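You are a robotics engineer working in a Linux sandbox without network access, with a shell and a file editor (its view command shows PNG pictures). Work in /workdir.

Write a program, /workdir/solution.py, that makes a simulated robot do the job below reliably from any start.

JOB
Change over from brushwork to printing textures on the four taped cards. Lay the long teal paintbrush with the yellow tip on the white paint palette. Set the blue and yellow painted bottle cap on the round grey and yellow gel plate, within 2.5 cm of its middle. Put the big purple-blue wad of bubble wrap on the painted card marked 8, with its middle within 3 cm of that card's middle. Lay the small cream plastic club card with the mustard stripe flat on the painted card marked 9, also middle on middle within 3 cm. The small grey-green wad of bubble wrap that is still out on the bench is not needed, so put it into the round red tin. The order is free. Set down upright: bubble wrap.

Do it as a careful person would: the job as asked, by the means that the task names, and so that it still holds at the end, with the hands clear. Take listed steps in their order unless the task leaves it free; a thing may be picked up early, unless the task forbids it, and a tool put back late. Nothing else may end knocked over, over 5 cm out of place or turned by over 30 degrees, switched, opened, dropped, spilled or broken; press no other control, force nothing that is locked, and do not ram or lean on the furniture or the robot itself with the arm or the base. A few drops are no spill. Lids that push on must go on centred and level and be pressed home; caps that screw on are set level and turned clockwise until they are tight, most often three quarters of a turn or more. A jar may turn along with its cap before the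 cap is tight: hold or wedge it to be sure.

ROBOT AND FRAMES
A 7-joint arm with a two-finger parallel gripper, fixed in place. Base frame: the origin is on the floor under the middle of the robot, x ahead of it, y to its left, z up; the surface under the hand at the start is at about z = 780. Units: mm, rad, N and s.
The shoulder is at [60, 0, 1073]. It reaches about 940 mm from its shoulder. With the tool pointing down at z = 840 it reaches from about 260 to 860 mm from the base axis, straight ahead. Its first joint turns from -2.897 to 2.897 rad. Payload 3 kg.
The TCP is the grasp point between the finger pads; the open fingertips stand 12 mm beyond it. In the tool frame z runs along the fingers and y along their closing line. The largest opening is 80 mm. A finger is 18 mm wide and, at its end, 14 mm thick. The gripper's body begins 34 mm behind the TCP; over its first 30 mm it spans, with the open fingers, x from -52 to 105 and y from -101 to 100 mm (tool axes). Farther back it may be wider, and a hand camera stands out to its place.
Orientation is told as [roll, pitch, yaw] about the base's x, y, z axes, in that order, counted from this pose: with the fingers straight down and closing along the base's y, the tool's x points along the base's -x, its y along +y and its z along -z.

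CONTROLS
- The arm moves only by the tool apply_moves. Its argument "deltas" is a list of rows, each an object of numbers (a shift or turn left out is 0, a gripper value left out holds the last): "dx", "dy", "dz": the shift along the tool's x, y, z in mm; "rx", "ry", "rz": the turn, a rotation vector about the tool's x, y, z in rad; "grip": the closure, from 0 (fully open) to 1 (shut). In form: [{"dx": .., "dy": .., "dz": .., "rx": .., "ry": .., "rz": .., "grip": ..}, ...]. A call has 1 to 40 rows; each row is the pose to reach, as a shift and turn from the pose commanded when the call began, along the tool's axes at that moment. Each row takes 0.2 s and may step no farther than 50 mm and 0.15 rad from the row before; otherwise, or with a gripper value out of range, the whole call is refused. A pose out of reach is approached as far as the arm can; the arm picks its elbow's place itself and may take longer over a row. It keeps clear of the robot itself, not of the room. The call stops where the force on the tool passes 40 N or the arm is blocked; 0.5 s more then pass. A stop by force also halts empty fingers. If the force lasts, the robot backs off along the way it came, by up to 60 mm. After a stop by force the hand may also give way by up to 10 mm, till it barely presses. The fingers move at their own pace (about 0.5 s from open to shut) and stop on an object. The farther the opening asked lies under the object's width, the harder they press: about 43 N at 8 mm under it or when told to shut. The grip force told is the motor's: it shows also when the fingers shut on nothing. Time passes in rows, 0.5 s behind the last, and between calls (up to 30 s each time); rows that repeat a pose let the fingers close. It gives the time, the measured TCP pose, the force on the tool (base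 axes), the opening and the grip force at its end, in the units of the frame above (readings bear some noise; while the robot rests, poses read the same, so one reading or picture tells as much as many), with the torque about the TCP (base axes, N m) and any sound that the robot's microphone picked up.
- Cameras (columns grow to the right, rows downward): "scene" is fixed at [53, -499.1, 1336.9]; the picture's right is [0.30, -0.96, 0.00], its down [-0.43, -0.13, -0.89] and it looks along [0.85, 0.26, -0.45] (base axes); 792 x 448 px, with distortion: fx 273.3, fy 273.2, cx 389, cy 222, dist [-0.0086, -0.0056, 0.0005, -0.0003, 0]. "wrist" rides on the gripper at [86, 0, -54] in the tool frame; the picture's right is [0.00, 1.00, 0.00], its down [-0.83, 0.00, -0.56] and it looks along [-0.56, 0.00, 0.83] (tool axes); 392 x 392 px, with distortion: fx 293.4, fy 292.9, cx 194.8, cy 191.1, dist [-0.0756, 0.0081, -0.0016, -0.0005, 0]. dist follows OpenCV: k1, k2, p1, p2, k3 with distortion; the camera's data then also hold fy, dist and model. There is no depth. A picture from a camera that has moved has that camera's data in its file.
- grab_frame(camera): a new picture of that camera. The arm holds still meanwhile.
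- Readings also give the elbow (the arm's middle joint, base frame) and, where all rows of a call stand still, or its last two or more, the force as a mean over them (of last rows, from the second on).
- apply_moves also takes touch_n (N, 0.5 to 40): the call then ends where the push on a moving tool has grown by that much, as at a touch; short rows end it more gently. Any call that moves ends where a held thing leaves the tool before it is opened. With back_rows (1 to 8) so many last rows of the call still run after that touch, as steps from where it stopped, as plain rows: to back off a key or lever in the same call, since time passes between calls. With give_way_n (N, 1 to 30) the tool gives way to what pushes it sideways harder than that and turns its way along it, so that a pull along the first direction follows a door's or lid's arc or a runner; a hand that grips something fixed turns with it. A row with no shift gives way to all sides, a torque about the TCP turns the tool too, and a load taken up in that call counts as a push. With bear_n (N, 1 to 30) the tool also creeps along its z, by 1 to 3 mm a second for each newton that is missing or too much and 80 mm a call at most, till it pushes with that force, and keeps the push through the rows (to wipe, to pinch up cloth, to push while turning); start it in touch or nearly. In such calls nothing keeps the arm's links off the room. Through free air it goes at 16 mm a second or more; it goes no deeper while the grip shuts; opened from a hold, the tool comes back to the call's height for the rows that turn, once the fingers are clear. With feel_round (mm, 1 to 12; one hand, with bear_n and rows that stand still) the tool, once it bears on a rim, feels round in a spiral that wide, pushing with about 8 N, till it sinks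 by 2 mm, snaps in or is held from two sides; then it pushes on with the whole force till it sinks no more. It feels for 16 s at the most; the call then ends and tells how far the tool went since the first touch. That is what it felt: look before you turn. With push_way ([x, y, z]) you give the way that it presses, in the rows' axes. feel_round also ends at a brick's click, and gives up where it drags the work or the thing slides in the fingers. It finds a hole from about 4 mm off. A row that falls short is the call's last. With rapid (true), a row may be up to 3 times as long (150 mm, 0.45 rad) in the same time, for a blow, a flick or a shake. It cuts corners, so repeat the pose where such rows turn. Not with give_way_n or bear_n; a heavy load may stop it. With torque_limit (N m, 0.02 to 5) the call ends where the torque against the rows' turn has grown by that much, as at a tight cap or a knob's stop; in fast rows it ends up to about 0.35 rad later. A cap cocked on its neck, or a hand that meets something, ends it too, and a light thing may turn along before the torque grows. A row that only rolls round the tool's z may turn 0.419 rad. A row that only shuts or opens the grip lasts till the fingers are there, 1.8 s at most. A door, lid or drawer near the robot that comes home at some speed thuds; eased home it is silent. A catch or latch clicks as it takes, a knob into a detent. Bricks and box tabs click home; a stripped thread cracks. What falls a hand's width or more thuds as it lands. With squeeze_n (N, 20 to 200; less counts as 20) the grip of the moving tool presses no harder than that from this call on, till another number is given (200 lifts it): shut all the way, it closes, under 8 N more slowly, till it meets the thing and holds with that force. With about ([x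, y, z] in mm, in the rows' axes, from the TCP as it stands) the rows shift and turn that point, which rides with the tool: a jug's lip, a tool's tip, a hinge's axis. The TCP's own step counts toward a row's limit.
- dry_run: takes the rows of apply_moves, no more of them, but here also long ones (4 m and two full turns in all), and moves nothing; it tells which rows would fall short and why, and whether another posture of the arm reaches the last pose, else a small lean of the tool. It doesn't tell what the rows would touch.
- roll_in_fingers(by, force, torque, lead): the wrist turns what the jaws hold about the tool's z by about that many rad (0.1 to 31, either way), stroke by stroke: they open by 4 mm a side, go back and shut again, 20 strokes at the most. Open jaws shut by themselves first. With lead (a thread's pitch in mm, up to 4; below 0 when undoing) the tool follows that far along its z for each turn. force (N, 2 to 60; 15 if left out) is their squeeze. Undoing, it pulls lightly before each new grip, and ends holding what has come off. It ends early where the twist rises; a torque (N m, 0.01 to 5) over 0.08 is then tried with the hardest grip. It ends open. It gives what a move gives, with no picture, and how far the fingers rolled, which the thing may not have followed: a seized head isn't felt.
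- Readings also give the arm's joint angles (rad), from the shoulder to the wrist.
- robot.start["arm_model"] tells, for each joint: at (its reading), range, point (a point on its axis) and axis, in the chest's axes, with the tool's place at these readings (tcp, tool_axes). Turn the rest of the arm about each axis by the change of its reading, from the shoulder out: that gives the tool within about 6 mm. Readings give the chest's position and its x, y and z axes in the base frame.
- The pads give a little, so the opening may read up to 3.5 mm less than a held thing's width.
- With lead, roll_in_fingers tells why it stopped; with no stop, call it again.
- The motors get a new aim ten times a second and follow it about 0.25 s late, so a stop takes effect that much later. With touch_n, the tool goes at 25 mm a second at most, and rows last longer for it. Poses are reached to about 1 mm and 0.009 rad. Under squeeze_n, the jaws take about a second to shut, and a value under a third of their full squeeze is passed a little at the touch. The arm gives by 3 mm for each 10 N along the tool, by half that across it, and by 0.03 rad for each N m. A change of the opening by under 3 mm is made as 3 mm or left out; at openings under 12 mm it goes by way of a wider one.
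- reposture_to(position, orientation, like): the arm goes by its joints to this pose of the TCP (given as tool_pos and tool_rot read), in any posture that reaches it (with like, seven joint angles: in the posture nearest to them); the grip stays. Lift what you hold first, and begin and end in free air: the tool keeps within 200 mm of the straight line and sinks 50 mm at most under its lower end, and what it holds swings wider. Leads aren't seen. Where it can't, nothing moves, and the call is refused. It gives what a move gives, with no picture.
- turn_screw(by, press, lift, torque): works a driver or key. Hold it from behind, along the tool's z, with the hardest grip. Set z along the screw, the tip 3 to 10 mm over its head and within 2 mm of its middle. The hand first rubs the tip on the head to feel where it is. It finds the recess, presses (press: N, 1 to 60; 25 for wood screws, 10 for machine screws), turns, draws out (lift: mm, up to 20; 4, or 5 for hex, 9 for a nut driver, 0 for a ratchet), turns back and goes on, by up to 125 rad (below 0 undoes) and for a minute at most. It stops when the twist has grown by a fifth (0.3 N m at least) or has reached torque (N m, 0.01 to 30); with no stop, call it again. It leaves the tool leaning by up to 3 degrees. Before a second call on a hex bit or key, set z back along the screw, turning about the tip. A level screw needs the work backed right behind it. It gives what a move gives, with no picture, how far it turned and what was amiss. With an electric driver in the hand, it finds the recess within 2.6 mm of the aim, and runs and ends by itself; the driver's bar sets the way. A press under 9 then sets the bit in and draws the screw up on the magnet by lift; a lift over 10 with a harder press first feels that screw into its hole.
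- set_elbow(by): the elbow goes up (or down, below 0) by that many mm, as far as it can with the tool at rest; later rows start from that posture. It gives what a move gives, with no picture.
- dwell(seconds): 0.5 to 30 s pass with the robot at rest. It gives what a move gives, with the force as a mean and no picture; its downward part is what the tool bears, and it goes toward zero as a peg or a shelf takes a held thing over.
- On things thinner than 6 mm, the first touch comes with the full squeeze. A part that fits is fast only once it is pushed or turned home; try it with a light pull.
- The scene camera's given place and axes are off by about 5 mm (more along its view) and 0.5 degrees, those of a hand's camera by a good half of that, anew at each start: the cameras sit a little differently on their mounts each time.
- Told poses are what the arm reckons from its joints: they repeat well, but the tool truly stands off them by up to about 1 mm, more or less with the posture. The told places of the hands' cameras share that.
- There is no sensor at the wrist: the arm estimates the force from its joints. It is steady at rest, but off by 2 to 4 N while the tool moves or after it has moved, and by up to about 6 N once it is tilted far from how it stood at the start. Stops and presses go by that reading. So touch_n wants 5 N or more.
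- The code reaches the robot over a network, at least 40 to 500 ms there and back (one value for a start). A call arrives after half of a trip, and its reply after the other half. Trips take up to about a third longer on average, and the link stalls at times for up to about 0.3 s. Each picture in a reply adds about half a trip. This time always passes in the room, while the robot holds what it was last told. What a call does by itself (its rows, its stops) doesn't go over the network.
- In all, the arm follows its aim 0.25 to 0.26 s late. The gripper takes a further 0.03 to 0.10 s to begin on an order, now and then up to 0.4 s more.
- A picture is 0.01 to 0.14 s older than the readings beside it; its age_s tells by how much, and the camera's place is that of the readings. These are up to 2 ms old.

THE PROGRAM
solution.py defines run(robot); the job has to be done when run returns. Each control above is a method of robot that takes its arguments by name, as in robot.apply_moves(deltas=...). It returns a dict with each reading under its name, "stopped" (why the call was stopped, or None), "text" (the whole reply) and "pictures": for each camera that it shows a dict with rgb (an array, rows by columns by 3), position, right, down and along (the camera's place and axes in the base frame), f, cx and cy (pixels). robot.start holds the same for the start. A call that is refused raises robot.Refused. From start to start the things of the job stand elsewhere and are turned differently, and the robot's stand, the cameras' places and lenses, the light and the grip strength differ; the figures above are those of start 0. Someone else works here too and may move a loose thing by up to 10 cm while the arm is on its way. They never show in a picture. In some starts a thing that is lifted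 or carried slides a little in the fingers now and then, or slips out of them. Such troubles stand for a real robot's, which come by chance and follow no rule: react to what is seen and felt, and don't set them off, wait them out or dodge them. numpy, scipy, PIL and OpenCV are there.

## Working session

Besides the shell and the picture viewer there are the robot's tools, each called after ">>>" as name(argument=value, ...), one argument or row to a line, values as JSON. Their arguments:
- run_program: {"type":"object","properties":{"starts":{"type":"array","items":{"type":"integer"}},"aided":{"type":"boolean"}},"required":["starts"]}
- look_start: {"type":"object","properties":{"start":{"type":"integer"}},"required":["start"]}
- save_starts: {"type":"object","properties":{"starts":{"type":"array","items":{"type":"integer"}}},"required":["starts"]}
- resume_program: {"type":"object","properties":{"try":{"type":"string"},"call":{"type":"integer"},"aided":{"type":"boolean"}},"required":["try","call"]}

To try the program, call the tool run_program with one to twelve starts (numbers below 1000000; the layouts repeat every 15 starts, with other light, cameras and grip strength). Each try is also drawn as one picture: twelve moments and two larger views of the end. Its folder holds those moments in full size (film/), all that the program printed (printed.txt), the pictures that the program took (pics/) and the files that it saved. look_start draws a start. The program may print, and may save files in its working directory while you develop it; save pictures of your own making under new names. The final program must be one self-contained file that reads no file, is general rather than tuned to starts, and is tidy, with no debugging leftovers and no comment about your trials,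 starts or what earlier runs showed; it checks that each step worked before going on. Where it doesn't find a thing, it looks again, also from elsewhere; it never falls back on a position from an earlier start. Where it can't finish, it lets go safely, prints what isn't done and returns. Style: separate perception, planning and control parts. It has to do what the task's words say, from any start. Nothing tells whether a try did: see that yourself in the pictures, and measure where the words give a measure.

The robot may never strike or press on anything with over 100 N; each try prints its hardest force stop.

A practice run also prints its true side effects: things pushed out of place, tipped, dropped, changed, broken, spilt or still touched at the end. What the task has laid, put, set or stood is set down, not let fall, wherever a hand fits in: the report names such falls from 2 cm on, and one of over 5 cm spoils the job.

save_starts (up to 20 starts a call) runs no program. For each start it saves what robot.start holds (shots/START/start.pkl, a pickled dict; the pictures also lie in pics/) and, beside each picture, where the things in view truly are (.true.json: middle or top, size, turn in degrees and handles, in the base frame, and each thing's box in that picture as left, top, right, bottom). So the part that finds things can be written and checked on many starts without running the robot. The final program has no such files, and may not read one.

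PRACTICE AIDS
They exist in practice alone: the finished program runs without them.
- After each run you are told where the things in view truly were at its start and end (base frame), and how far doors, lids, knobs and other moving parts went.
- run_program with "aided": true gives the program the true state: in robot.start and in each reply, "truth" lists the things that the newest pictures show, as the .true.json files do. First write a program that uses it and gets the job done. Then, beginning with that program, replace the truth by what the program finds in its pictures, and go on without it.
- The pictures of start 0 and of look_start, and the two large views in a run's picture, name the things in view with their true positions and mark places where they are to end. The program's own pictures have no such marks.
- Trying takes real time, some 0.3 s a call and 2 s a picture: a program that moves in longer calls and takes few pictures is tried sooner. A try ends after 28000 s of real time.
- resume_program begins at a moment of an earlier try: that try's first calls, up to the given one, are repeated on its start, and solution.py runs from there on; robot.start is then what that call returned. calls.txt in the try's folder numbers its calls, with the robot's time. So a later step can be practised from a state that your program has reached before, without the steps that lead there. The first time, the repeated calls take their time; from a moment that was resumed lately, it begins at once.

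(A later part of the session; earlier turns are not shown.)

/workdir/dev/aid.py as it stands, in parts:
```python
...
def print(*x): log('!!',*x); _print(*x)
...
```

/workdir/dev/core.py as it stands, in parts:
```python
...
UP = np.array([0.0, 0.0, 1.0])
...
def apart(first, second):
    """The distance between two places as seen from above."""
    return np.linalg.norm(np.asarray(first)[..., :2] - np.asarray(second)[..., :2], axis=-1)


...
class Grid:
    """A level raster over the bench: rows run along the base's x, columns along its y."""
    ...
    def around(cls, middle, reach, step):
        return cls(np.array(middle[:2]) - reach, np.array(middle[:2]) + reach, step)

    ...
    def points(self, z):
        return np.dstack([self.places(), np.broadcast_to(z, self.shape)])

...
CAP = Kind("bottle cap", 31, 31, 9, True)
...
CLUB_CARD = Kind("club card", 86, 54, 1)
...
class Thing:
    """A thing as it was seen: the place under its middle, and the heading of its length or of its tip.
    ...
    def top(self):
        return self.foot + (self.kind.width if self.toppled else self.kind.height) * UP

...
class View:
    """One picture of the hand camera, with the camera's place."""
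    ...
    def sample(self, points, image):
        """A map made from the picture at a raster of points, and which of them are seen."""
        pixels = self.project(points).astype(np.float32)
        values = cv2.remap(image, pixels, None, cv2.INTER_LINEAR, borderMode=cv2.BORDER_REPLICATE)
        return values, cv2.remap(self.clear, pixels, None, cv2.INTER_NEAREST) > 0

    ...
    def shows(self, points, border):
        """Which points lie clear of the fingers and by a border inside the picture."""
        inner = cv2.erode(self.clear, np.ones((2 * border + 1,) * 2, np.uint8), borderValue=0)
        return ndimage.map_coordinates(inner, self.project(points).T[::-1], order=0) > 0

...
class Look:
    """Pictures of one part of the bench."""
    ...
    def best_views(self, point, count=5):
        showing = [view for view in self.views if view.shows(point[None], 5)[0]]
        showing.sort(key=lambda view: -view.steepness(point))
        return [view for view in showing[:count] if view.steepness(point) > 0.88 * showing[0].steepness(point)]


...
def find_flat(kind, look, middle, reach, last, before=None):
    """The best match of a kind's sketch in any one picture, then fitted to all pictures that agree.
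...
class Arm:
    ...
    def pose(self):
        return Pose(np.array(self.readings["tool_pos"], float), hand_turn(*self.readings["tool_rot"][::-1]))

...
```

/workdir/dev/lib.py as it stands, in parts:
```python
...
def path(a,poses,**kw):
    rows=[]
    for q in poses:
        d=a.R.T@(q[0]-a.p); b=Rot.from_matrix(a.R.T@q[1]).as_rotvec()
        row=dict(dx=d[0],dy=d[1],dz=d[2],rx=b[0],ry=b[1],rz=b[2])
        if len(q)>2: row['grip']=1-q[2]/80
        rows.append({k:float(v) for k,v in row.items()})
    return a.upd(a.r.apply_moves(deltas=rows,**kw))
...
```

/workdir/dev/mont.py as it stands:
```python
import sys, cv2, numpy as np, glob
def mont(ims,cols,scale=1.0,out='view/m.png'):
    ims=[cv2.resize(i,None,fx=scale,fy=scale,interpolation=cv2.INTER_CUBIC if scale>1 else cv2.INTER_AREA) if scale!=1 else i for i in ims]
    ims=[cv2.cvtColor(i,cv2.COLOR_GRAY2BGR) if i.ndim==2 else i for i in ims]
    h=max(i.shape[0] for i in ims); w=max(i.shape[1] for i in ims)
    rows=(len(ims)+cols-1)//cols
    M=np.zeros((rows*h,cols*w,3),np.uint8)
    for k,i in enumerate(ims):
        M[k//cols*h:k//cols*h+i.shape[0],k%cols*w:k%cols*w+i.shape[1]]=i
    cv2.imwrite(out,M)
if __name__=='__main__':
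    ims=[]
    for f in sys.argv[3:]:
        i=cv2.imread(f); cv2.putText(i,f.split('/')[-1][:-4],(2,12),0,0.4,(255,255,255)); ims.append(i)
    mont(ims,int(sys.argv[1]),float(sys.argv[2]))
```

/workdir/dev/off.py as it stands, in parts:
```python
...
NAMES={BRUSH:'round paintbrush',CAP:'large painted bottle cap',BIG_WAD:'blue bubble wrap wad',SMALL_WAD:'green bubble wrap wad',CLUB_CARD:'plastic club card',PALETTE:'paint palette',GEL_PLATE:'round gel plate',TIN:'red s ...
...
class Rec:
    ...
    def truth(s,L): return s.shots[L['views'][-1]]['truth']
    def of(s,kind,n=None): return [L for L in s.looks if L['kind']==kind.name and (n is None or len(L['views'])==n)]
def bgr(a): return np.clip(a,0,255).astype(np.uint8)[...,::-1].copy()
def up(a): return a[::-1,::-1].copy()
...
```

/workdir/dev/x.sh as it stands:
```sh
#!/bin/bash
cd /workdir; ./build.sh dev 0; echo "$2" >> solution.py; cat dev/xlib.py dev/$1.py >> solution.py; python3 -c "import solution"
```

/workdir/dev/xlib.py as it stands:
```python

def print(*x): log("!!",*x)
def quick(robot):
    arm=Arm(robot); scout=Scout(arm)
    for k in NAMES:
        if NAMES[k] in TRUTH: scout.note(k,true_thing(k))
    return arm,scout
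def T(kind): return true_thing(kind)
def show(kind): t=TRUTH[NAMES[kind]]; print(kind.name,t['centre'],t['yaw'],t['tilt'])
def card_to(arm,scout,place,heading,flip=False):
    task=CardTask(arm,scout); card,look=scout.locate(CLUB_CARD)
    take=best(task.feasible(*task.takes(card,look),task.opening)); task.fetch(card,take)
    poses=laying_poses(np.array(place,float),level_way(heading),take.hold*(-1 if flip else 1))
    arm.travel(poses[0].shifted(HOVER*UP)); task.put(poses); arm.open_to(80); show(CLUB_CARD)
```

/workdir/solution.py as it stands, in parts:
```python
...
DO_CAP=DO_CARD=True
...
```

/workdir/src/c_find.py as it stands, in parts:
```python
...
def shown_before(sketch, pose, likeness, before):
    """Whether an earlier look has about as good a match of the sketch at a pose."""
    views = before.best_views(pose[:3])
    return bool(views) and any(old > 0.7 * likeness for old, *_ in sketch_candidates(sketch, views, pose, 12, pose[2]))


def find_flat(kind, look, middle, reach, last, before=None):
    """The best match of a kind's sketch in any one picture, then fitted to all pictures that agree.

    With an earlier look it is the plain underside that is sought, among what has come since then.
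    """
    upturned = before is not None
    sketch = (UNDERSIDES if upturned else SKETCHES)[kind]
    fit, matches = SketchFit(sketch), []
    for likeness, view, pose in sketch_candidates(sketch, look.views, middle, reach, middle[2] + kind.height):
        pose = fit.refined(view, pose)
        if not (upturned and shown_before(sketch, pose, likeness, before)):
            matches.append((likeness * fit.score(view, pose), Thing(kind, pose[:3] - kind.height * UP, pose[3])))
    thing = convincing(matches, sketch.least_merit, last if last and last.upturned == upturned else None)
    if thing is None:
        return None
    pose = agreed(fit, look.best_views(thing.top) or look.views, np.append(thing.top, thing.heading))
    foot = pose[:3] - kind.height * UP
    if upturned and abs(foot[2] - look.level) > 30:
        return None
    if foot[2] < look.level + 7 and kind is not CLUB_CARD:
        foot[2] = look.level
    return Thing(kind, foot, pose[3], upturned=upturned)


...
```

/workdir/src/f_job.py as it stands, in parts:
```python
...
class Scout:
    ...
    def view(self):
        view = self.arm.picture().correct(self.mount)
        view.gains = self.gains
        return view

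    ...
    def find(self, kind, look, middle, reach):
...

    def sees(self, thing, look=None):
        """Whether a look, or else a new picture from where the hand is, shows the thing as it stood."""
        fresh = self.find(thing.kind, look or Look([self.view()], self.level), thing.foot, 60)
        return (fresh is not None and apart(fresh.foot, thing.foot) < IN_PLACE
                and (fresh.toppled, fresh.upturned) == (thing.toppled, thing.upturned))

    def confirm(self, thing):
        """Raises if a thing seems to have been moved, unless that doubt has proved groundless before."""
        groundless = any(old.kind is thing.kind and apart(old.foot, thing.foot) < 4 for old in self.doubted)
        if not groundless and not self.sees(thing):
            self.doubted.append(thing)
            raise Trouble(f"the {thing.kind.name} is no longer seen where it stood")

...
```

```bash
cd /workdir && ls runs/030_start58/pics | tail -3; python3 - <<'E'
exec(open('/workdir/dev/off.py').read())
r=pickle.load(open('runs/030_start58/rec.pkl','rb'))['shots']
r2=pickle.load(open('runs/022_start53/rec.pkl','rb')) if os.path.exists('runs/022_start53/rec.pkl') else None
ims=[r[-1]['pic']['rgb']]
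if r2:
    for L in r2['looks']:
        if L['kind']=='club card' and len(L['views'])==1: ims.append(r2['shots'][L['views'][0]]['pic']['rgb'])
cv2.imwrite('view/m.png',bgr(np.hstack(ims)))
E
sed -i 's/card,look=scout.locate(CLUB_CARD)$/card,look=scout.locate(CLUB_CARD); task.mend(card,look,None)/' dev/xlib.py; grep -n mend dev/xlib.py
```

```text
242_wrist.png
245_wrist.json
245_wrist.png
11:    task=CardTask(arm,scout); card,look=scout.locate(CLUB_CARD); task.mend(card,look,None)
```

View /workdir/view/m.png

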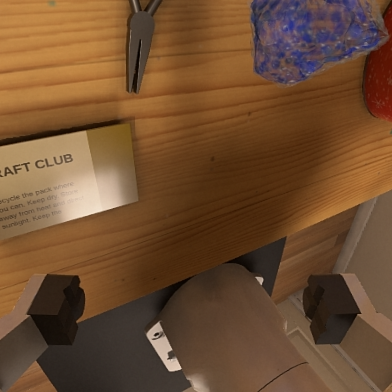

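```bash
cd /workdir && python3 - <<'E'
def sub(path, old, new, count=1):
    s=open(path).read(); assert old in s, (path, old); open(path,'w').write(s.replace(old,new,count))
J='src/f_job.py'
sub(J,'''    def sees(self, thing, look=None):
        """Whether a look, or else a new picture from where the hand is, shows the thing as it stood."""
        fresh = self.find(thing.kind, look or Look([self.view()], self.level), thing.foot, 60)
''','''    def sees(self, thing, look):
        """Whether a look shows the thing as it stood."""
        fresh = self.find(thing.kind, look, thing.foot, 60)
''')
sub(J,'''        if not groundless and not self.sees(thing):
''','''        view = self.view()
        if not groundless and view.shows(thing.foot[None], 30)[0] and not self.sees(thing, Look([view], self.level)):
''')
E
python3 - <<'E'
exec(open('/workdir/dev/off.py').read())
import collections
res=collections.defaultdict(list)
for d in sorted(glob.glob('runs/02[0-3]_*'))+sorted(glob.glob('runs/019_*')):
    if not os.path.exists(d+'/rec.pkl'): continue
    r=pickle.load(open(d+'/rec.pkl','rb'))
    for L in r['looks']:
        if len(L['views'])==1:
            s=r['shots'][L['views'][0]]; v=View(s['pic'],s['w'])
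            res[L['kind']].append(max([b for b in (0,10,20,30,40,60) if v.shows(L['middle'][None],b)[0]],default=-1))
for k,v in res.items(): print(k,v)
E
dev/x.sh x7 "DO_CAP=False; DO_CARD=True"
```

```text
grey-green wad [60, 60, 60, 60, 60, 60, 60, 60, 60, 60, 60, 60, 60, 60, 60, 60, 60, 60, 60, 60, 60, 60, 60, 60, 60, 60, 60, 60, 60]
paintbrush [60, 60, 60, 60, 60, 60, 60, 60, 60, 60, 60, 60, 60, 60, 60, 60, 60, 60, 60, 60, 60, 60, 60, 60, 60, 60, 60, 60]
purple-blue wad [60, 60, 60, 60, 60, 60, 60, 60, 60, 60, 60, 60, 60, 60, 60, 60, 60, 60, 60, 60, 60, 60, 60, 60, 60, 60, 60, 60, 60, 60, 60, 60, 60, 60, 60, 60]
bottle cap [60, 60, 60, 60, 60, 60, 60, 60, 60, 60, 60, 60, 60, 60, 60, 60, 60, 60, 60, 60, 60, 60, 60, 60, 60]
club card [60, 60, 60, 60, 60, 60, 60, 60, 60, 60, 60, 60, 60, 60, 60, 60, 60, 60, 60, 60, 60, 60, 60, 60, 60, 60, 60, 60, 60]
red tin [60, 60, 60, 60, 60, 60]
```

>>> run_program(
  starts=[58,61,63],
  aided=true,
)

```text
start 58: the program ran to its end; ended at 174 s after 94 calls; force stops 0; side effects: none; picture: runs/031_start58/film.png
truly, at the start (base frame, mm): round paintbrush middle [632.0, 92.0, 787.0], turned 75.0 degrees; paint palette middle [625.0, 247.0, 788.0], turned -89.0 degrees; large painted bottle cap middle [358.0, 426.0, 784.0], turned -177.0 degrees; round gel plate middle [774.0, 265.0, 784.0], turned -90.0 degrees; blue bubble wrap wad middle [404.0, -13.0, 823.0], turned 138.0 degrees; number 8 card top [775.0, 93.0, 782.0], turned -90.0 degrees; green bubble wrap wad middle [217.0, 268.0, 817.0], turned 114.0 degrees; red scrap tin middle [380.0, -201.0, 819.0], turned -120.0 degrees; plastic club card middle [330.0, 137.0, 797.0], turned -90.0 degrees; number 9 card top [678.0, -62.0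, 782.0], turned -90.0 degrees; black marker middle [503.0, 302.0, 788.0], turned -137.0 degrees; ochre paint tube cap middle [563.0, 360.0, 799.0], turned 118.0 degrees; pliers handle middle [437.0, 82.0, 784.0], turned to 4.4 degrees (shut 0.0, open 40.0); teal pliers middle [421.0, 67.0, 784.0], turned -105.0 degrees; white paper scrap middle [554.0, 404.0, 780.0], its own corners [[520.0, 409.0, 780.0], [528.0, 344.0, 780.0], [583.0, 420.0, 780.0], [583.0, 447.0, 780.0]], 100% lying open; black ink pad lid middle [543.0, 476.0, 794.0], turned -138.0 degrees
truly, at the end (base frame, mm): round paintbrush middle [632.0, 92.0, 787.0], turned 75.0 degrees; paint palette middle [625.0, 247.0, 788.0], turned -89.0 degrees; round gel plate middle [774.0, 265.0, 784.0], turned -90.0 degrees; blue bubble wrap wad middle [404.0, -13.0, 823.0], turned 138.0 degrees; number 8 card top [775.0, 93.0, 782.0], turned -90.0 degrees; green bubble wrap wad middle [217.0, 268.0, 817.0], turned 114.0 degrees; red scrap tin middle [380.0, -201.0, 819.0], turned -120.0 degrees; plastic club card middle [308.0, 260.0, 781.0], turned -151.0 degrees; number 9 card top [678.0, -62.0, 782.0], turned -90.0 degrees; washi tape roll middle [330.0, 150.0, 788.0], turned -90.0 degrees; black marker middle [503.0, 302.0, 788.0], turned -137.0 degrees; pliers handle middle [437.0, 82.0, 784.0], turned to 4.4 degrees (shut 0.0, open 40.0); teal pliers middle [421.0, 67.0, 784.0], turned -105.0 degrees; ochre paint tube cap middle [563.0, 360.0, 799.0], turned 118.0 degrees; white paper scrap middle [554.0, 404.0, 780.0], its own corners [[520.0, 409.0, 780.0], [528.0, 344.0, 780.0], [583.0, 420.0, 780.0], [583.0, 447.0, 780.0]], 100% lying open; ochre paint tube middle [607.0, 384.0, 791.0], turned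 118.0 degrees
truly, parts that move: pliers handle turns from 0 (shut) to 40 (open) degrees: 4.4 at the start, 4.4 to 4.4 on the way, 4.4 at the end; punch button slides from 0 (shut) to 4 (open) mm: -0 at the start, -0 to -0 on the way, -0 at the end; water mister pump slides from 0 (shut) to 6 (open) mm: -0 at the start, -0 to -0 on the way, -0 at the end; front art card turns from 0 (shut) to -138 (open) degrees: 0 at the start, 0 to 0 on the way, 0 at the end

start 61: the program ran to its end; ended at 111 s after 75 calls; force stops 0; side effects: none; picture: runs/031_start61/film.png
truly, at the start (base frame, mm): round paintbrush middle [632.0, 92.0, 787.0], turned 75.0 degrees; paint palette middle [625.0, 246.0, 788.0], turned -89.0 degrees; large painted bottle cap middle [242.0, 239.0, 784.0], turned 38.0 degrees; round gel plate middle [774.0, 265.0, 784.0], turned -90.0 degrees; blue bubble wrap wad middle [365.0, 288.0, 823.0], turned 137.0 degrees; number 8 card top [775.0, 93.0, 782.0], turned -90.0 degrees; green bubble wrap wad middle [324.0, 482.0, 817.0], turned -35.0 degrees; red scrap tin middle [387.0, -238.0, 819.0], turned -121.0 degrees; plastic club card middle [330.0, 137.0, 797.0], turned -90.0 degrees; number 9 card top [678.0, -62.0, 782.0], turned -90.0 degrees; black marker middle [503.0, 302.0, 788.0], turned -137.0 degrees; ochre paint tube cap middle [563.0, 360.0, 799.0], turned 118.0 degrees; pliers handle middle [437.0, 82.0, 784.0], turned to 4.4 degrees (shut 0.0, open 40.0); teal pliers middle [421.0, 67.0, 784.0], turned -105.0 degrees; ochre paint tube middle [607.0, 384.0, 791.0], turned 118.0 degrees; white paper scrap middle [554.0, 404.0, 780.0], its own corners [[520.0, 408.0, 780.0], [528.0, 344.0, 780.0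], [583.0, 420.0, 780.0], [583.0, 447.0, 780.0]], 100% lying open
truly, at the end (base frame, mm): round paintbrush middle [632.0, 92.0, 787.0], turned 75.0 degrees; paint palette middle [625.0, 246.0, 788.0], turned -89.0 degrees; large painted bottle cap middle [242.0, 239.0, 784.0], turned 38.0 degrees; round gel plate middle [774.0, 265.0, 784.0], turned -90.0 degrees; blue bubble wrap wad middle [365.0, 288.0, 823.0], turned 137.0 degrees; number 8 card top [775.0, 93.0, 782.0], turned -90.0 degrees; green bubble wrap wad middle [324.0, 482.0, 817.0], turned -35.0 degrees; red scrap tin middle [387.0, -238.0, 819.0], turned -121.0 degrees; plastic club card middle [330.0, 137.0, 797.0], turned -90.0 degrees; number 9 card top [678.0, -62.0, 782.0], turned -90.0 degrees; pliers handle middle [437.0, 82.0, 784.0], turned to 4.4 degrees (shut 0.0, open 40.0); teal pliers middle [421.0, 67.0, 784.0], turned -105.0 degrees; black marker middle [503.0, 302.0, 788.0], turned -137.0 degrees; bottom tape strip middle [638.0, 13.0, 783.0], turned -90.0 degrees; washi tape roll middle [330.0, 150.0, 788.0], turned -90.0 degrees; ochre paint tube cap middle [563.0, 360.0, 799.0], turned 118.0 degrees
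truly, parts that move: pliers handle turns from 0 (shut) to 40 (open) degrees: 4.4 at the start, 4.4 to 4.4 on the way, 4.4 at the end; punch button slides from 0 (shut) to 4 (open) mm: -0 at the start, -0 to -0 on the way, -0 at the end; front art card turns from 0 (shut) to -138 (open) degrees: 0 at the start, 0 to 0 on the way, 0 at the end; water mister pump slides from 0 (shut) to 6 (open) mm: -0 at the start, -0 to -0 on the way, -0 at the end

start 63: the program ran to its end; ended at 436 s after 238 calls; force stops 0; side effects: none; picture: runs/031_start63/film.png
truly, at the start (base frame, mm): round paintbrush middle [732.0, 142.0, 787.0], turned 75.0 degrees; paint palette middle [725.0, 296.0, 788.0], turned -89.0 degrees; large painted bottle cap middle [429.0, 357.0, 784.0], turned 125.0 degrees; round gel plate middle [874.0, 315.0, 784.0], turned -90.0 degrees; blue bubble wrap wad middle [329.0, 130.0, 823.0], turned 117.0 degrees; number 8 card top [875.0, 143.0, 782.0], turned -90.0 degrees; green bubble wrap wad middle [505.0, 506.0, 817.0], turned 141.0 degrees; red scrap tin middle [386.0, -90.0, 819.0], turned 82.0 degrees; plastic club card middle [430.0, 187.0, 797.0], turned -90.0 degrees; number 9 card top [778.0, -12.0, 782.0], turned -90.0 degrees; purple stencil middle [379.0, -36.0, 845.0], turned 99.0 degrees; pliers handle middle [537.0, 132.0, 784.0], turned to 4.4 degrees (shut 0.0, open 40.0); teal pliers middle [521.0, 117.0, 784.0], turned -105.0 degrees; black marker middle [603.0, 352.0, 788.0], turned -137.0 degrees; grey bubble wrap wad middle [344.0, -89.0, 821.0], turned 88.0 degrees
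truly, at the end (base frame, mm): round paintbrush middle [732.0, 142.0, 786.0], turned 75.0 degrees; paint palette middle [725.0, 296.0, 788.0], turned -89.0 degrees; large painted bottle cap middle [429.0, 357.0, 784.0], turned 125.0 degrees; round gel plate middle [874.0, 315.0, 784.0], turned -90.0 degrees; blue bubble wrap wad middle [329.0, 130.0, 823.0], turned 117.0 degrees; number 8 card top [875.0, 143.0, 782.0], turned -90.0 degrees; red scrap tin middle [386.0, -90.0, 819.0], turned 82.0 degrees; plastic club card middle [778.0, -14.0, 783.0], turned -91.0 degrees; number 9 card top [778.0, -12.0, 782.0], turned -90.0 degrees; water mister pump middle [886.0, -159.0, 915.0], slid to -0.0 (shut 0.0, open 6.0); water mister middle [886.0, -159.0, 842.0], turned 110.0 degrees; centre tape strip middle [826.0, 62.0, 782.0], turned -90.0 degrees; painted card sheet middle [821.0, 56.0, 782.0], turned -90.0 degrees; right tape strip middle [840.0, -84.0, 782.0], turned -90.0 degrees; middle tape strip middle [849.0, 66.0, 782.0], turned -90.0 degrees; craft mat middle [832.0, 69.0, 781.0], turned -90.0 degrees
truly, parts that move: pliers handle turns from 0 (shut) to 40 (open) degrees: 4.4 at the start, 4.4 to 4.4 on the way, 4.4 at the end; punch button slides from 0 (shut) to 4 (open) mm: -0 at the start, -0 to -0 on the way, -0 at the end; water mister pump slides from 0 (shut) to 6 (open) mm: -0 at the start, -0 to -0 on the way, -0 at the end
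```

```bash
cd /workdir && for s in 58 61; do echo "#### $s"; grep -A14 Traceback runs/031_start$s/log.txt | tail -8; done; cut -c1-150 runs/031_start63/log.txt | grep -v "^[0-9]* repos" | grep -A200 "== club"
```

```text
#### 58
#### 61
    ~~~~~~~^^^^^^^^^^^^^^^^^^^^^^^^^^^^^^^^^^^^^^^^^^
  File "solution.py", line 1944, in card_to
    take=best(task.feasible(*task.takes(card,look),task.opening)); task.fetch(card,take)
  File "solution.py", line 1017, in best
    raise Trouble("there is no room for the hand")
<run_path>.Trouble: there is no room for the hand

end cpu 79
== club card cpu 79
  find card marked 9 5 m0.51 r-0.69 [781.3 -12.7 782.9] -90  true [778. -12. 782.] -90 err 3.3 t4.0
  find club card 5 m0.55 r0.16 [524.4 398.7 782.4] -110  true [521. 397. 780.] 70 err 3.8 t9.0
149 apply [523.6, 400.3, 881.1] [ 0.   -0.14  0.69] F [-0.2, -1.0, 1.0] w 79.6 0.2   
150 apply [523.6, 400.3, 881.0] [ 0.   -0.14  0.69] F [-0.1, -0.9, 0.6] w 15.6 0.0   
151 apply [524.8, 398.8, 804.6] [-0.   -0.14  0.7 ] F [0.1, -1.3, 1.4] w 15.6 0.0 {'touch_n': 8.0}  
152 apply [524.9, 398.7, 794.6] [-0.   -0.13  0.7 ] F [-0.9, -1.4, 2.2] w 15.6 0.1 {'touch_n': 6.0} stopped in row 19: the force on the tool changed b
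      * plastic[448.0, 432.0, 781.0] y111.0 t180 was [521.0, 397.0, 781.0]
153 apply [443.0, 436.5, 794.4] [-0.   -0.14  1.6 ] F [0.5, -2.2, 6.5] w 15.5 0.0 {'bear_n': 8}  
  find club card 5 m0.19 r0.12 [453.2 407.7 778.6] -69  true [447. 431. 780.] 111 err 24.1 t1.6
167 apply [453.0, 407.9, 876.6] [0.   0.   0.35] F [-0.6, -1.9, 1.7] w 79.8 0.1   
168 apply [452.9, 407.6, 876.4] [0.   0.   0.35] F [-0.5, -1.7, 1.8] w 15.7 0.1   
169 apply [453.0, 408.1, 799.3] [0.   0.   0.35] F [-0.4, -0.8, 0.5] w 15.7 0.1 {'touch_n': 8.0}  
170 apply [453.0, 408.6, 793.5] [-0.    0.    0.35] F [-0.4, -1.4, 1.3] w 15.7 0.1 {'touch_n': 6.0} stopped in row 11: the force on the tool changed b
      * plastic[383.0, 450.0, 781.0] y141.0 t180 was [447.0, 432.0, 781.0]
171 apply [395.4, 435.7, 793.4] [-0.   -0.01  1.  ] F [2.1, -2.5, 8.5] w 15.6 0.1 {'bear_n': 8}  
  find club card 5 m0.69 r0.06 [379.1 449.5 780.2] -39  true [382. 450. 780.] 141 err 3.0 t6.7
185 apply [379.2, 450.3, 878.5] [0.   0.   0.01] F [0.5, -1.4, 0.3] w 79.8 0.0   
186 apply [378.6, 449.4, 877.1] [-0.    0.    0.01] F [0.0, -1.5, -0.5] w 15.7 0.1   
187 apply [379.5, 449.6, 801.3] [ 0. -0. -0.] F [-0.4, -1.6, -0.3] w 15.7 0.1 {'touch_n': 8.0}  
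188 apply [379.7, 449.9, 793.5] [ 0. -0. -0.] F [-0.4, -0.7, 0.9] w 15.7 0.0 {'touch_n': 6.0} stopped in row 12: the force on the tool changed by as m
      * plastic[305.0, 455.0, 781.0] y171.0 t180 was [382.0, 450.0, 781.0]
189 apply [294.9, 449.6, 793.4] [0.   0.   0.67] F [1.7, -1.9, 8.0] w 15.7 0.2 {'bear_n': 8}  
  find club card 5 m0.63 r0.09 [307.  456.4 779.7] -9  true [305. 454. 780.] 171 err 3.2 t6.3
  options 2 39
  plan [335. 452. 804.] [-28.   0.  81.] safety 0.99 cost 0.00
  plan [781. -31. 846.] [40.  0.  0.] safety 1.00 cost 0.00
203 apply [336.0, 452.6, 889.4] [-0.49  0.    1.42] F [-1.6, -0.4, 0.4] w 80.0 0.1   
  find club card 1 m0.31 r-0.53 [300.2 452.4 779.7] 174  true [305. 454. 780.] 171 err 5.0 t1.5
205 apply [335.5, 452.2, 888.9] [-0.49  0.    1.41] F [-0.8, -0.3, 0.0] w 22.0 0.0   
206 apply [335.1, 452.5, 811.7] [-0.49  0.    1.42] F [-0.4, -0.5, 0.7] w 22.0 0.0 {'touch_n': 7}  
207 apply [334.3, 452.1, 803.8] [-0.49  0.    1.42] F [0.0, -1.3, 2.2] w 21.9 0.0 {'touch_n': 5} stopped in row 14: the force on the tool changed by a
208 apply [266.0, 463.3, 787.3] [-0.49  0.    1.41] F [-0.2, 0.0, 0.1] w 22.0 0.1   
      * plastic[307.0, 454.0, 781.0] y171.0 t180 was [305.0, 455.0, 781.0]
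209 apply [273.8, 460.6, 787.0] [-0.48  0.    1.42] F [1.2, 0.1, 0.0] w 22.0 0.1   
      * plastic[309.0, 454.0, 782.0] y171.0 t178 was [307.0, 454.0, 781.0]
210 apply [274.3, 462.0, 788.7] [-0.49  0.    1.42] F [0.2, -0.5, 3.8] w 18.1 17.8 {'squeeze_n': 20}  
      * plastic[333.0, 449.0, 820.0] y171.0 t118 was [309.0, 454.0, 782.0]
211 apply [311.9, 454.7, 861.1] [-0.48  0.    1.42] F [-0.9, -0.8, -0.3] w 0.3 38.3   
      * plastic[332.0, 450.0, 818.0] y171.0 t118 was [333.0, 449.0, 820.0]
212 apply [311.5, 454.8, 859.4] [-0.48  0.    1.42] F [-1.9, -1.7, 2.5] w 0.3 37.9   
      * plastic[330.0, 450.0, 817.0] y171.0 t122 was [332.0, 450.0, 818.0]
213 apply [311.8, 455.4, 858.1] [-0.48  0.    1.42] F [-0.9, -1.8, -0.1] w 12.3 0.0   
      * plastic[334.0, 449.0, 818.0] y171.0 t119 was [330.0, 450.0, 817.0]
214 apply [320.8, 453.3, 853.9] [-0.48  0.    1.42] F [-1.2, -1.2, -0.2] w 12.3 0.0   
      * plastic[338.0, 449.0, 820.0] y171.0 t117 was [334.0, 449.0, 818.0]
215 apply [320.9, 453.3, 853.8] [-0.48  0.    1.42] F [-1.6, -1.3, -0.1] w 0.6 38.4 {'squeeze_n': 20}  
      * plastic[338.0, 448.0, 879.0] y171.0 t117 was [338.0, 449.0, 820.0]
216 apply [321.2, 452.8, 913.1] [-0.48  0.    1.42] F [0.3, -0.6, -0.2] w 0.6 37.8   
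      * plastic[338.0, 449.0, 999.0] y171.0 t117 was [338.0, 448.0, 879.0]
      * plastic[780.0, -7.0, 1003.0] y-90.0 t50 was [338.0, 449.0, 999.0]
      * plastic[779.0, -7.0, 902.0] y-90.0 t50 was [780.0, -7.0, 1003.0]
219 apply [781.3, -31.2, 931.4] [ 0.7 -0.   0. ] F [-0.4, -1.1, 0.7] w 0.6 37.6   
      * plastic[779.0, -6.0, 824.0] y-89.0 t50 was [779.0, -7.0, 902.0]
220 apply [780.7, -31.2, 853.0] [0.69 0.   0.  ] F [1.3, -0.6, 0.3] w 0.6 37.3 {'touch_n': 7}  
      * plastic[779.0, -7.0, 815.0] y-90.0 t49 was [779.0, -6.0, 824.0]
221 apply [780.5, -32.3, 844.4] [0.7 0.  0. ] F [1.3, -0.8, 1.7] w 0.6 38.4 {'touch_n': 5} stopped in row 16: the force on the tool changed by as much
222 apply [780.8, -31.5, 844.7] [0.7 0.  0. ] F [1.1, -1.0, 1.4] w 0.6 37.8   
      * plastic[779.0, -11.0, 811.0] y-90.0 t42 was [779.0, -7.0, 815.0]
223 apply [780.8, -31.4, 844.7] [0.7 0.  0. ] F [1.5, -0.9, 0.4] w 24.5 0.0   
      * plastic[778.0, -14.0, 783.0] y-91.0 t1 was [779.0, -11.0, 811.0]
224 apply [781.3, -72.8, 809.4] [0.53 0.   0.  ] F [-0.6, -0.6, 0.7] w 24.5 0.1   
225 apply [781.2, -72.9, 869.5] [0.53 0.   0.  ] F [-0.1, -1.6, -0.5] w 24.5 0.1   
226 apply [781.3, -72.8, 869.3] [0.53 0.   0.  ] F [0.1, -1.6, -0.3] w 24.5 0.0   
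  find club card 5 m0.50 r-2.05 [776.2 -12.4 782.9] -91  true [778. -14. 782.] -91 err 2.4 t1.7
  find card marked 9 5 m0.22 r-0.41 [775.5 -11.3 782.9] -90  true [778. -12. 782.] -90 err 2.6 t2.9
!! card: None
!! club card [778.0, -14.0, 783.0] -91.0 1
end cpu 142
```

```bash
cd /workdir && cut -c1-170 runs/031_start58/log.txt | grep -v "^[0-9]* repos" | tail -n +14
```

```text
  find grey-green wad 13 m0.51 r0.29 [223.3 269.7 780.4] 0  true [217. 268. 780.] 114 err 6.5 t5.4
!! spot [318. 268.]
  find club card 5 m0.46 r-0.44 [331.  138.3 796.5] -90  true [330. 137. 796.] -90 err 1.7 t2.5
  support -14.0
78 apply [331.0, 180.4, 888.4] [ 0.49 -0.   -3.14] F [1.0, -1.2, 0.1] w 80.0 0.0   
  find club card 1 m0.12 r-0.35 [330.7 139.6 796.5] -90  true [330. 137. 796.] -90 err 2.7 t0.5
80 apply [331.0, 180.4, 888.5] [ 0.49 -0.   -3.14] F [1.0, -1.4, -0.2] w 22.7 0.0   
81 apply [330.5, 180.4, 811.5] [ 0.49 -0.   -3.14] F [0.5, 0.4, 0.4] w 22.7 0.2 {'touch_n': 7}  
82 apply [330.8, 180.9, 803.0] [ 0.49 -0.   -3.14] F [-0.8, -0.3, 0.1] w 22.7 0.2 {'touch_n': 5} stopped in row 14: the force on the tool changed by as much  
83 apply [330.9, 171.5, 803.1] [ 0.49  0.01 -3.12] F [-0.8, 0.5, 0.5] w 22.7 0.1   
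      * plastic[331.0, 135.0, 797.0] y-89.0 t5 was [330.0, 137.0, 797.0]
84 apply [331.1, 172.0, 805.8] [ 0.5   0.01 -3.12] F [-0.2, -0.2, 9.6] w 15.7 22.1 {'squeeze_n': 20}  
      * plastic[330.0, 112.0, 821.0] y-90.0 t62 was [331.0, 135.0, 797.0]
85 apply [330.5, 133.0, 861.1] [ 0.48 -0.   -3.14] F [0.1, -0.7, -0.5] w 0.5 22.0   
      * plastic[330.0, 111.0, 819.0] y-90.0 t62 was [330.0, 112.0, 821.0]
86 apply [330.3, 132.5, 858.0] [ 0.48 -0.   -3.14] F [0.0, -0.6, 0.1] w 0.5 22.0   
      * plastic[329.0, 114.0, 817.0] y-90.0 t59 was [330.0, 111.0, 819.0]
87 apply [330.3, 132.5, 858.0] [ 0.48 -0.   -3.14] F [0.0, -0.6, 0.2] w 11.5 0.0   
      * plastic[329.0, 107.0, 817.0] y-90.0 t60 was [329.0, 114.0, 817.0]
88 apply [330.7, 122.4, 852.5] [ 0.48 -0.   -3.14] F [1.0, -1.8, 0.0] w 11.5 0.1   
      * plastic[329.0, 105.0, 819.0] y-90.0 t62 was [329.0, 107.0, 817.0]
89 apply [330.9, 123.3, 852.6] [ 0.48 -0.   -3.14] F [1.1, -1.3, 0.0] w 0.6 22.6 {'squeeze_n': 20}  
      * plastic[329.0, 105.0, 879.0] y-90.0 t62 was [329.0, 105.0, 819.0]
90 apply [330.7, 123.5, 913.3] [ 0.48 -0.   -3.14] F [0.7, -0.1, -0.2] w 0.6 22.3   
      * plastic[329.0, 105.0, 996.0] y-90.0 t62 was [329.0, 105.0, 879.0]
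      * plastic[314.0, 264.0, 1001.0] y-150.0 t130 was [329.0, 105.0, 996.0]
      * plastic[313.0, 262.0, 898.0] y-150.0 t130 was [314.0, 264.0, 1001.0]
93 apply [333.2, 276.6, 927.5] [-0.7  -0.   -1.05] F [1.1, -0.3, 0.0] w 0.6 21.9   
      * plastic[308.0, 260.0, 781.0] y-151.0 t180 was [313.0, 262.0, 898.0]
94 apply [334.4, 277.6, 855.4] [-0.7  -0.   -1.05] F [0.5, 0.4, -0.4] w 0.0 16.6 {'touch_n': 7} stopped in row 16: the held thing left the tool; the command 
!! uch_n=force + 2)
               ~~~~~~~~~~~^^^^^^^^^^^^^^^^^^^^^^^^^^^^^^^^^^^^^^^^^^^^^^^^^
  File "solution.py", line 1914, in follow
    r=_follow(self,*a,**k)
  File "solution.py", line 1241, in follow
    return any(self.call(self.robot.apply_moves, deltas=[self.row(pose) for pose in way[first:first + 40]],
                         **options) for first in range(0, len(way), 40))
  File "solution.py", line 1241, in <genexpr>
    return any(self.call(self.robot.apply_moves, deltas=[self.row(pose) for pose in way[first:first + 40]],
               ~~~~~~~~~^^^^^^^^^^^^^^^^^^^^^^^^^^^^^^^^^^^^^^^^^^^^^^^^^^^^^^^^^^^^^^^^^^^^^^^^^^^^^^^^^^^
                         **options) for first in range(0, len(way), 40))
                         ^^^^^^^^^^
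  File "solution.py", line 1219, in call
    raise Dropped("it slipped out of the fingers")
<run_path>.Dropped: it slipped out of the fingers

end cpu 80
```

```bash
cd /workdir
cat > dev/u6.py <<'E'
exec(open('/workdir/dev/off.py').read())
M=[]
_c=convincing
def convincing(m,*a):
    M[:]=sorted(m,key=lambda x:-x[0]); return _c(m,*a)
for d in sys.argv[1:]:
    if not os.path.exists(d+'/rec.pkl'): continue
    R=Rec(d); before=R.look(R.looks[0])
    for kind in (CLUB_CARD,CAP):
        seen=set()
        for L in R.of(kind,5):
            if L['views'][0] in seen: continue
            seen.add(L['views'][0])
            t=R.truth(L).get(NAMES[kind]); 
            if not t: continue
            look=R.look(L); out=[]
            for b in (None,before):
                find_flat(kind,look,L['middle'],170,None,b)
                out.append('%.2f (%3.0f)'%(M[0][0],apart(M[0][1].foot,t['centre'])) if M else '   -      ')
            print(d[5:],kind.name,t['centre'],'tilt',t['tilt'],'face',out[0],'under',out[1],flush=True)
E
python3 dev/u6.py runs/031_start63 runs/030_start58 runs/031_start58 runs/019_start32 runs/021_start39 runs/028_start0 runs/022_start55 2>&1 | tail -60
```

```text
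031_start63 club card [430.0, 187.0, 797.0] tilt 0 face 0.48 (  3) under 0.25 (166)
031_start63 club card [521.0, 397.0, 781.0] tilt 180 face 0.13 ( 21) under 0.55 (  3)
031_start63 club card [447.0, 431.0, 781.0] tilt 180 face 0.19 ( 24) under 0.65 (  4)
031_start63 club card [382.0, 450.0, 781.0] tilt 180 face 0.03 (149) under 0.69 (  2)
031_start63 club card [305.0, 454.0, 781.0] tilt 180 face -0.04 ( 88) under 0.63 (  3)
031_start63 club card [778.0, -14.0, 783.0] tilt 1 face 0.50 (  3) under 0.33 (  2)
030_start58 club card [330.0, 137.0, 797.0] tilt 0 face 0.45 (  2) under 0.10 (169)
030_start58 bottle cap [390.0, 423.0, 784.0] tilt 180 face 0.02 (162) under 0.49 (  2)
030_start58 bottle cap [210.0, 420.0, 784.0] tilt 0 face 0.56 (  3) under 0.36 ( 67)
030_start58 bottle cap [775.0, 266.0, 791.0] tilt 0 face 0.63 (  2) under    -      
031_start58 club card [330.0, 137.0, 797.0] tilt 0 face 0.46 (  1) under    -      
019_start32 club card [330.0, 287.0, 797.0] tilt 0 face 0.44 (  2) under    -      
019_start32 club card [330.0, 266.0, 793.0] tilt 17 face 0.45 (  0) under 0.20 (  0)
019_start32 club card [330.0, 266.0, 793.0] tilt 17 face -3.31 (406) under    -      
019_start32 club card [330.0, 266.0, 793.0] tilt 17 face 0.47 (  2) under 0.22 (  2)
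019_start32 club card [330.0, 266.0, 793.0] tilt 17 face 0.46 (  1) under 0.23 (  2)
019_start32 club card [330.0, 266.0, 793.0] tilt 17 face 0.46 (  1) under 0.21 (  2)
019_start32 club card [330.0, 266.0, 793.0] tilt 17 face 0.46 (  0) under 0.22 (  0)
019_start32 club card [330.0, 266.0, 793.0] tilt 17 face 0.46 (  1) under 0.25 (  3)
019_start32 club card [330.0, 266.0, 793.0] tilt 17 face 0.46 (  1) under 0.22 (  2)
019_start32 club card [330.0, 266.0, 793.0] tilt 17 face 0.46 (  1) under 0.22 (  2)
019_start32 bottle cap [258.0, 220.0, 784.0] tilt 0 face 0.53 (  1) under 0.31 (114)
019_start32 bottle cap [763.0, 409.0, 791.0] tilt 0 face 0.61 (  1) under 0.25 (135)
021_start39 club card [427.0, 65.0, 793.0] tilt 16 face 0.42 (  1) under 0.27 (173)
021_start39 club card [427.0, 65.0, 793.0] tilt 16 face 0.45 (  1) under 0.23 (167)
021_start39 club card [427.0, 65.0, 793.0] tilt 16 face 0.45 (  1) under    -      
021_start39 club card [427.0, 65.0, 793.0] tilt 16 face 0.00 (240) under    -      
021_start39 club card [427.0, 65.0, 793.0] tilt 16 face 0.40 (  2) under 0.28 (173)
021_start39 club card [427.0, 65.0, 793.0] tilt 16 face 0.45 (  1) under    -      
021_start39 club card [427.0, 65.0, 793.0] tilt 16 face 0.45 (  1) under 0.22 (167)
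021_start39 club card [427.0, 65.0, 793.0] tilt 16 face 0.45 (  1) under    -      
021_start39 club card [427.0, 65.0, 793.0] tilt 16 face 0.00 (240) under    -      
021_start39 club card [427.0, 65.0, 793.0] tilt 16 face 0.43 (  2) under    -      
021_start39 club card [427.0, 65.0, 793.0] tilt 16 face 0.46 (  1) under 0.00 (168)
021_start39 bottle cap [377.0, 206.0, 784.0] tilt 0 face 0.56 (  1) under 0.26 (153)
021_start39 bottle cap [865.0, 217.0, 791.0] tilt 0 face 0.61 (  2) under 0.32 (155)
021_start39 bottle cap [865.0, 217.0, 791.0] tilt 0 face 0.61 (  2) under 0.31 (168)
021_start39 bottle cap [865.0, 217.0, 791.0] tilt 0 face 0.62 (  1) under 0.28 (142)
021_start39 bottle cap [865.0, 217.0, 791.0] tilt 0 face 0.60 (  2) under 0.30 (168)
028_start0 club card [380.0, 137.0, 797.0] tilt 0 face 0.42 (  2) under    -      
022_start55 club card [430.0, 87.0, 797.0] tilt 0 face 0.42 (  2) under    -      
022_start55 club card [781.0, -109.0, 783.0] tilt 0 face 0.42 (  1) under 0.26 (  1)
022_start55 club card [781.0, -109.0, 783.0] tilt 0 face 0.45 (  4) under 0.30 (  4)
022_start55 club card [781.0, -109.0, 783.0] tilt 0 face 0.42 (  3) under 0.29 (  4)
022_start55 club card [781.0, -109.0, 783.0] tilt 0 face 0.40 (  3) under 0.28 (  3)
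022_start55 bottle cap [332.0, 199.0, 784.0] tilt 0 face 0.60 (  2) under 0.36 (113)
022_start55 bottle cap [825.0, 196.0, 794.0] tilt 143 face 0.19 (136) under 0.42 (  2)
```

```bash
cd /workdir && cat > dev/u7.py <<'E'
exec(open('/workdir/dev/off.py').read())
M=[]
_c=convincing
def convincing(m,*a):
    M[:]=sorted(m,key=lambda x:-x[0]); return _c(m,*a)
ims=[];out=[]
for d in sys.argv[1:]:
    if not os.path.exists(d+'/rec.pkl'): continue
    R=Rec(d); before=R.look(R.looks[0]); seen=set()
    for L in R.looks:
        if len(L['views'])!=5 or L['views'][0] in seen: continue
        seen.add(L['views'][0]); look=R.look(L); t=R.truth(L).get(NAMES[CAP])
        if not t: continue
        th=find_flat(CAP,look,L['middle']*[1,1,0]+R.level*UP,170,None,before)
        if M and M[0][0]>0.3:
            f=M[0][1]; dist=apart(f.foot,t['centre']); v=(look.best_views(f.top) or look.views)[0]
            im=v.sample(Grid.around(f.foot,40,0.5).points(f.top[2]),v.rgb)[0]; im=bgr(up(im))
            cv2.putText(im,'%.2f %d %s'%(M[0][0],dist,'%.0f'%(th.foot[2]-R.level) if th else 'x'),(2,14),0,0.5,(0,255,0) if dist<10 and t['tilt']>90 else (0,0,255),1); out.append((M[0][0],im))
out.sort(key=lambda x:-x[0]); ims=[o[1] for o in out[:32]]
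while len(ims)%8: ims.append(ims[0]*0)
cv2.imwrite('view/m.png',np.vstack([np.hstack(ims[i:i+8]) for i in range(0,len(ims),8)]))
E
timeout 570 python3 dev/u7.py runs/030_start58 runs/022_start55 runs/021_start39 runs/022_start53 runs/022_start54 runs/023_start5*
```

```text
(no output)
```

View /workdir/view/m.png

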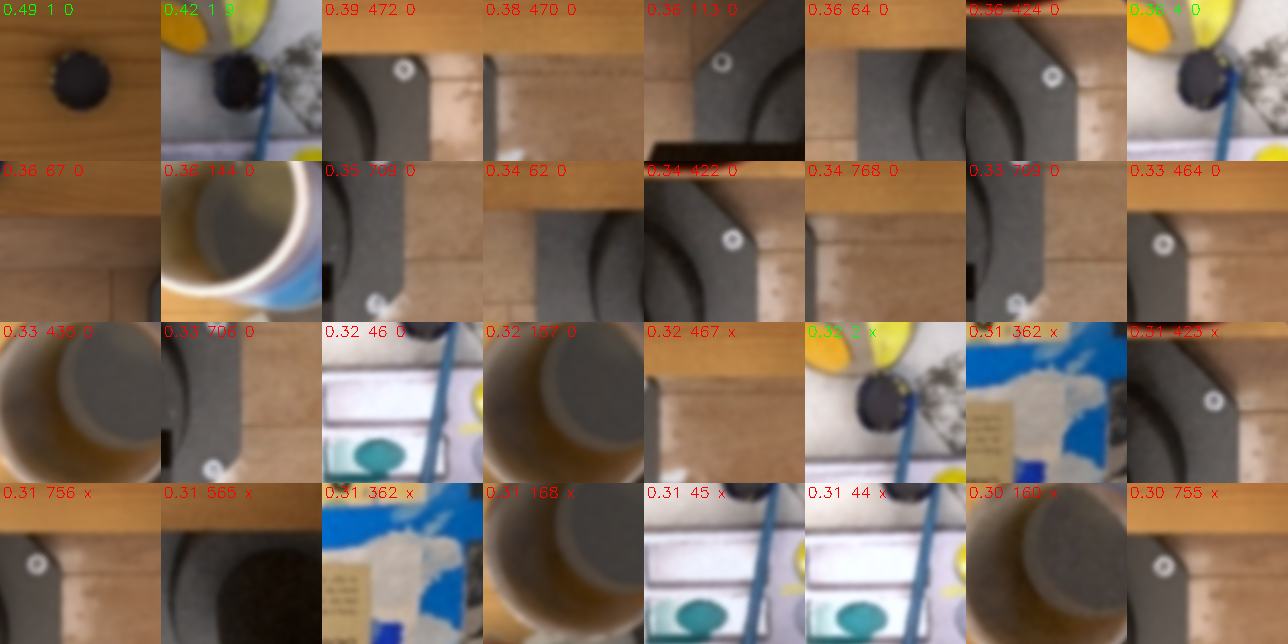

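```bash
cd /workdir && python3 - <<'E'
def sub(path, old, new, count=1):
    s=open(path).read(); assert old in s, (path, old); open(path,'w').write(s.replace(old,new,count))
F='src/c_find.py'
sub(F,'''        if not (upturned and shown_before(sketch, pose, likeness, before)):
            matches.append((likeness * fit.score(view, pose), Thing(kind, pose[:3] - kind.height * UP, pose[3])))
''','''        if not (upturned and shown_before(sketch, pose, likeness, before)):
            witnesses = look.best_views(pose[:3]) if upturned else []
            score = np.median([fit.score(witness, pose) for witness in witnesses or [view]])
            matches.append((likeness * score, Thing(kind, pose[:3] - kind.height * UP, pose[3])))
''')
E
sed -i 's/M\[0\]\[0\]>0.3:/M[0][0]>0.22:/' dev/u7.py
timeout 570 python3 dev/u7.py runs/030_start58 runs/022_start55 runs/021_start39 runs/022_start53 runs/022_start54 runs/023_start5*
```

```text
(no output)
```

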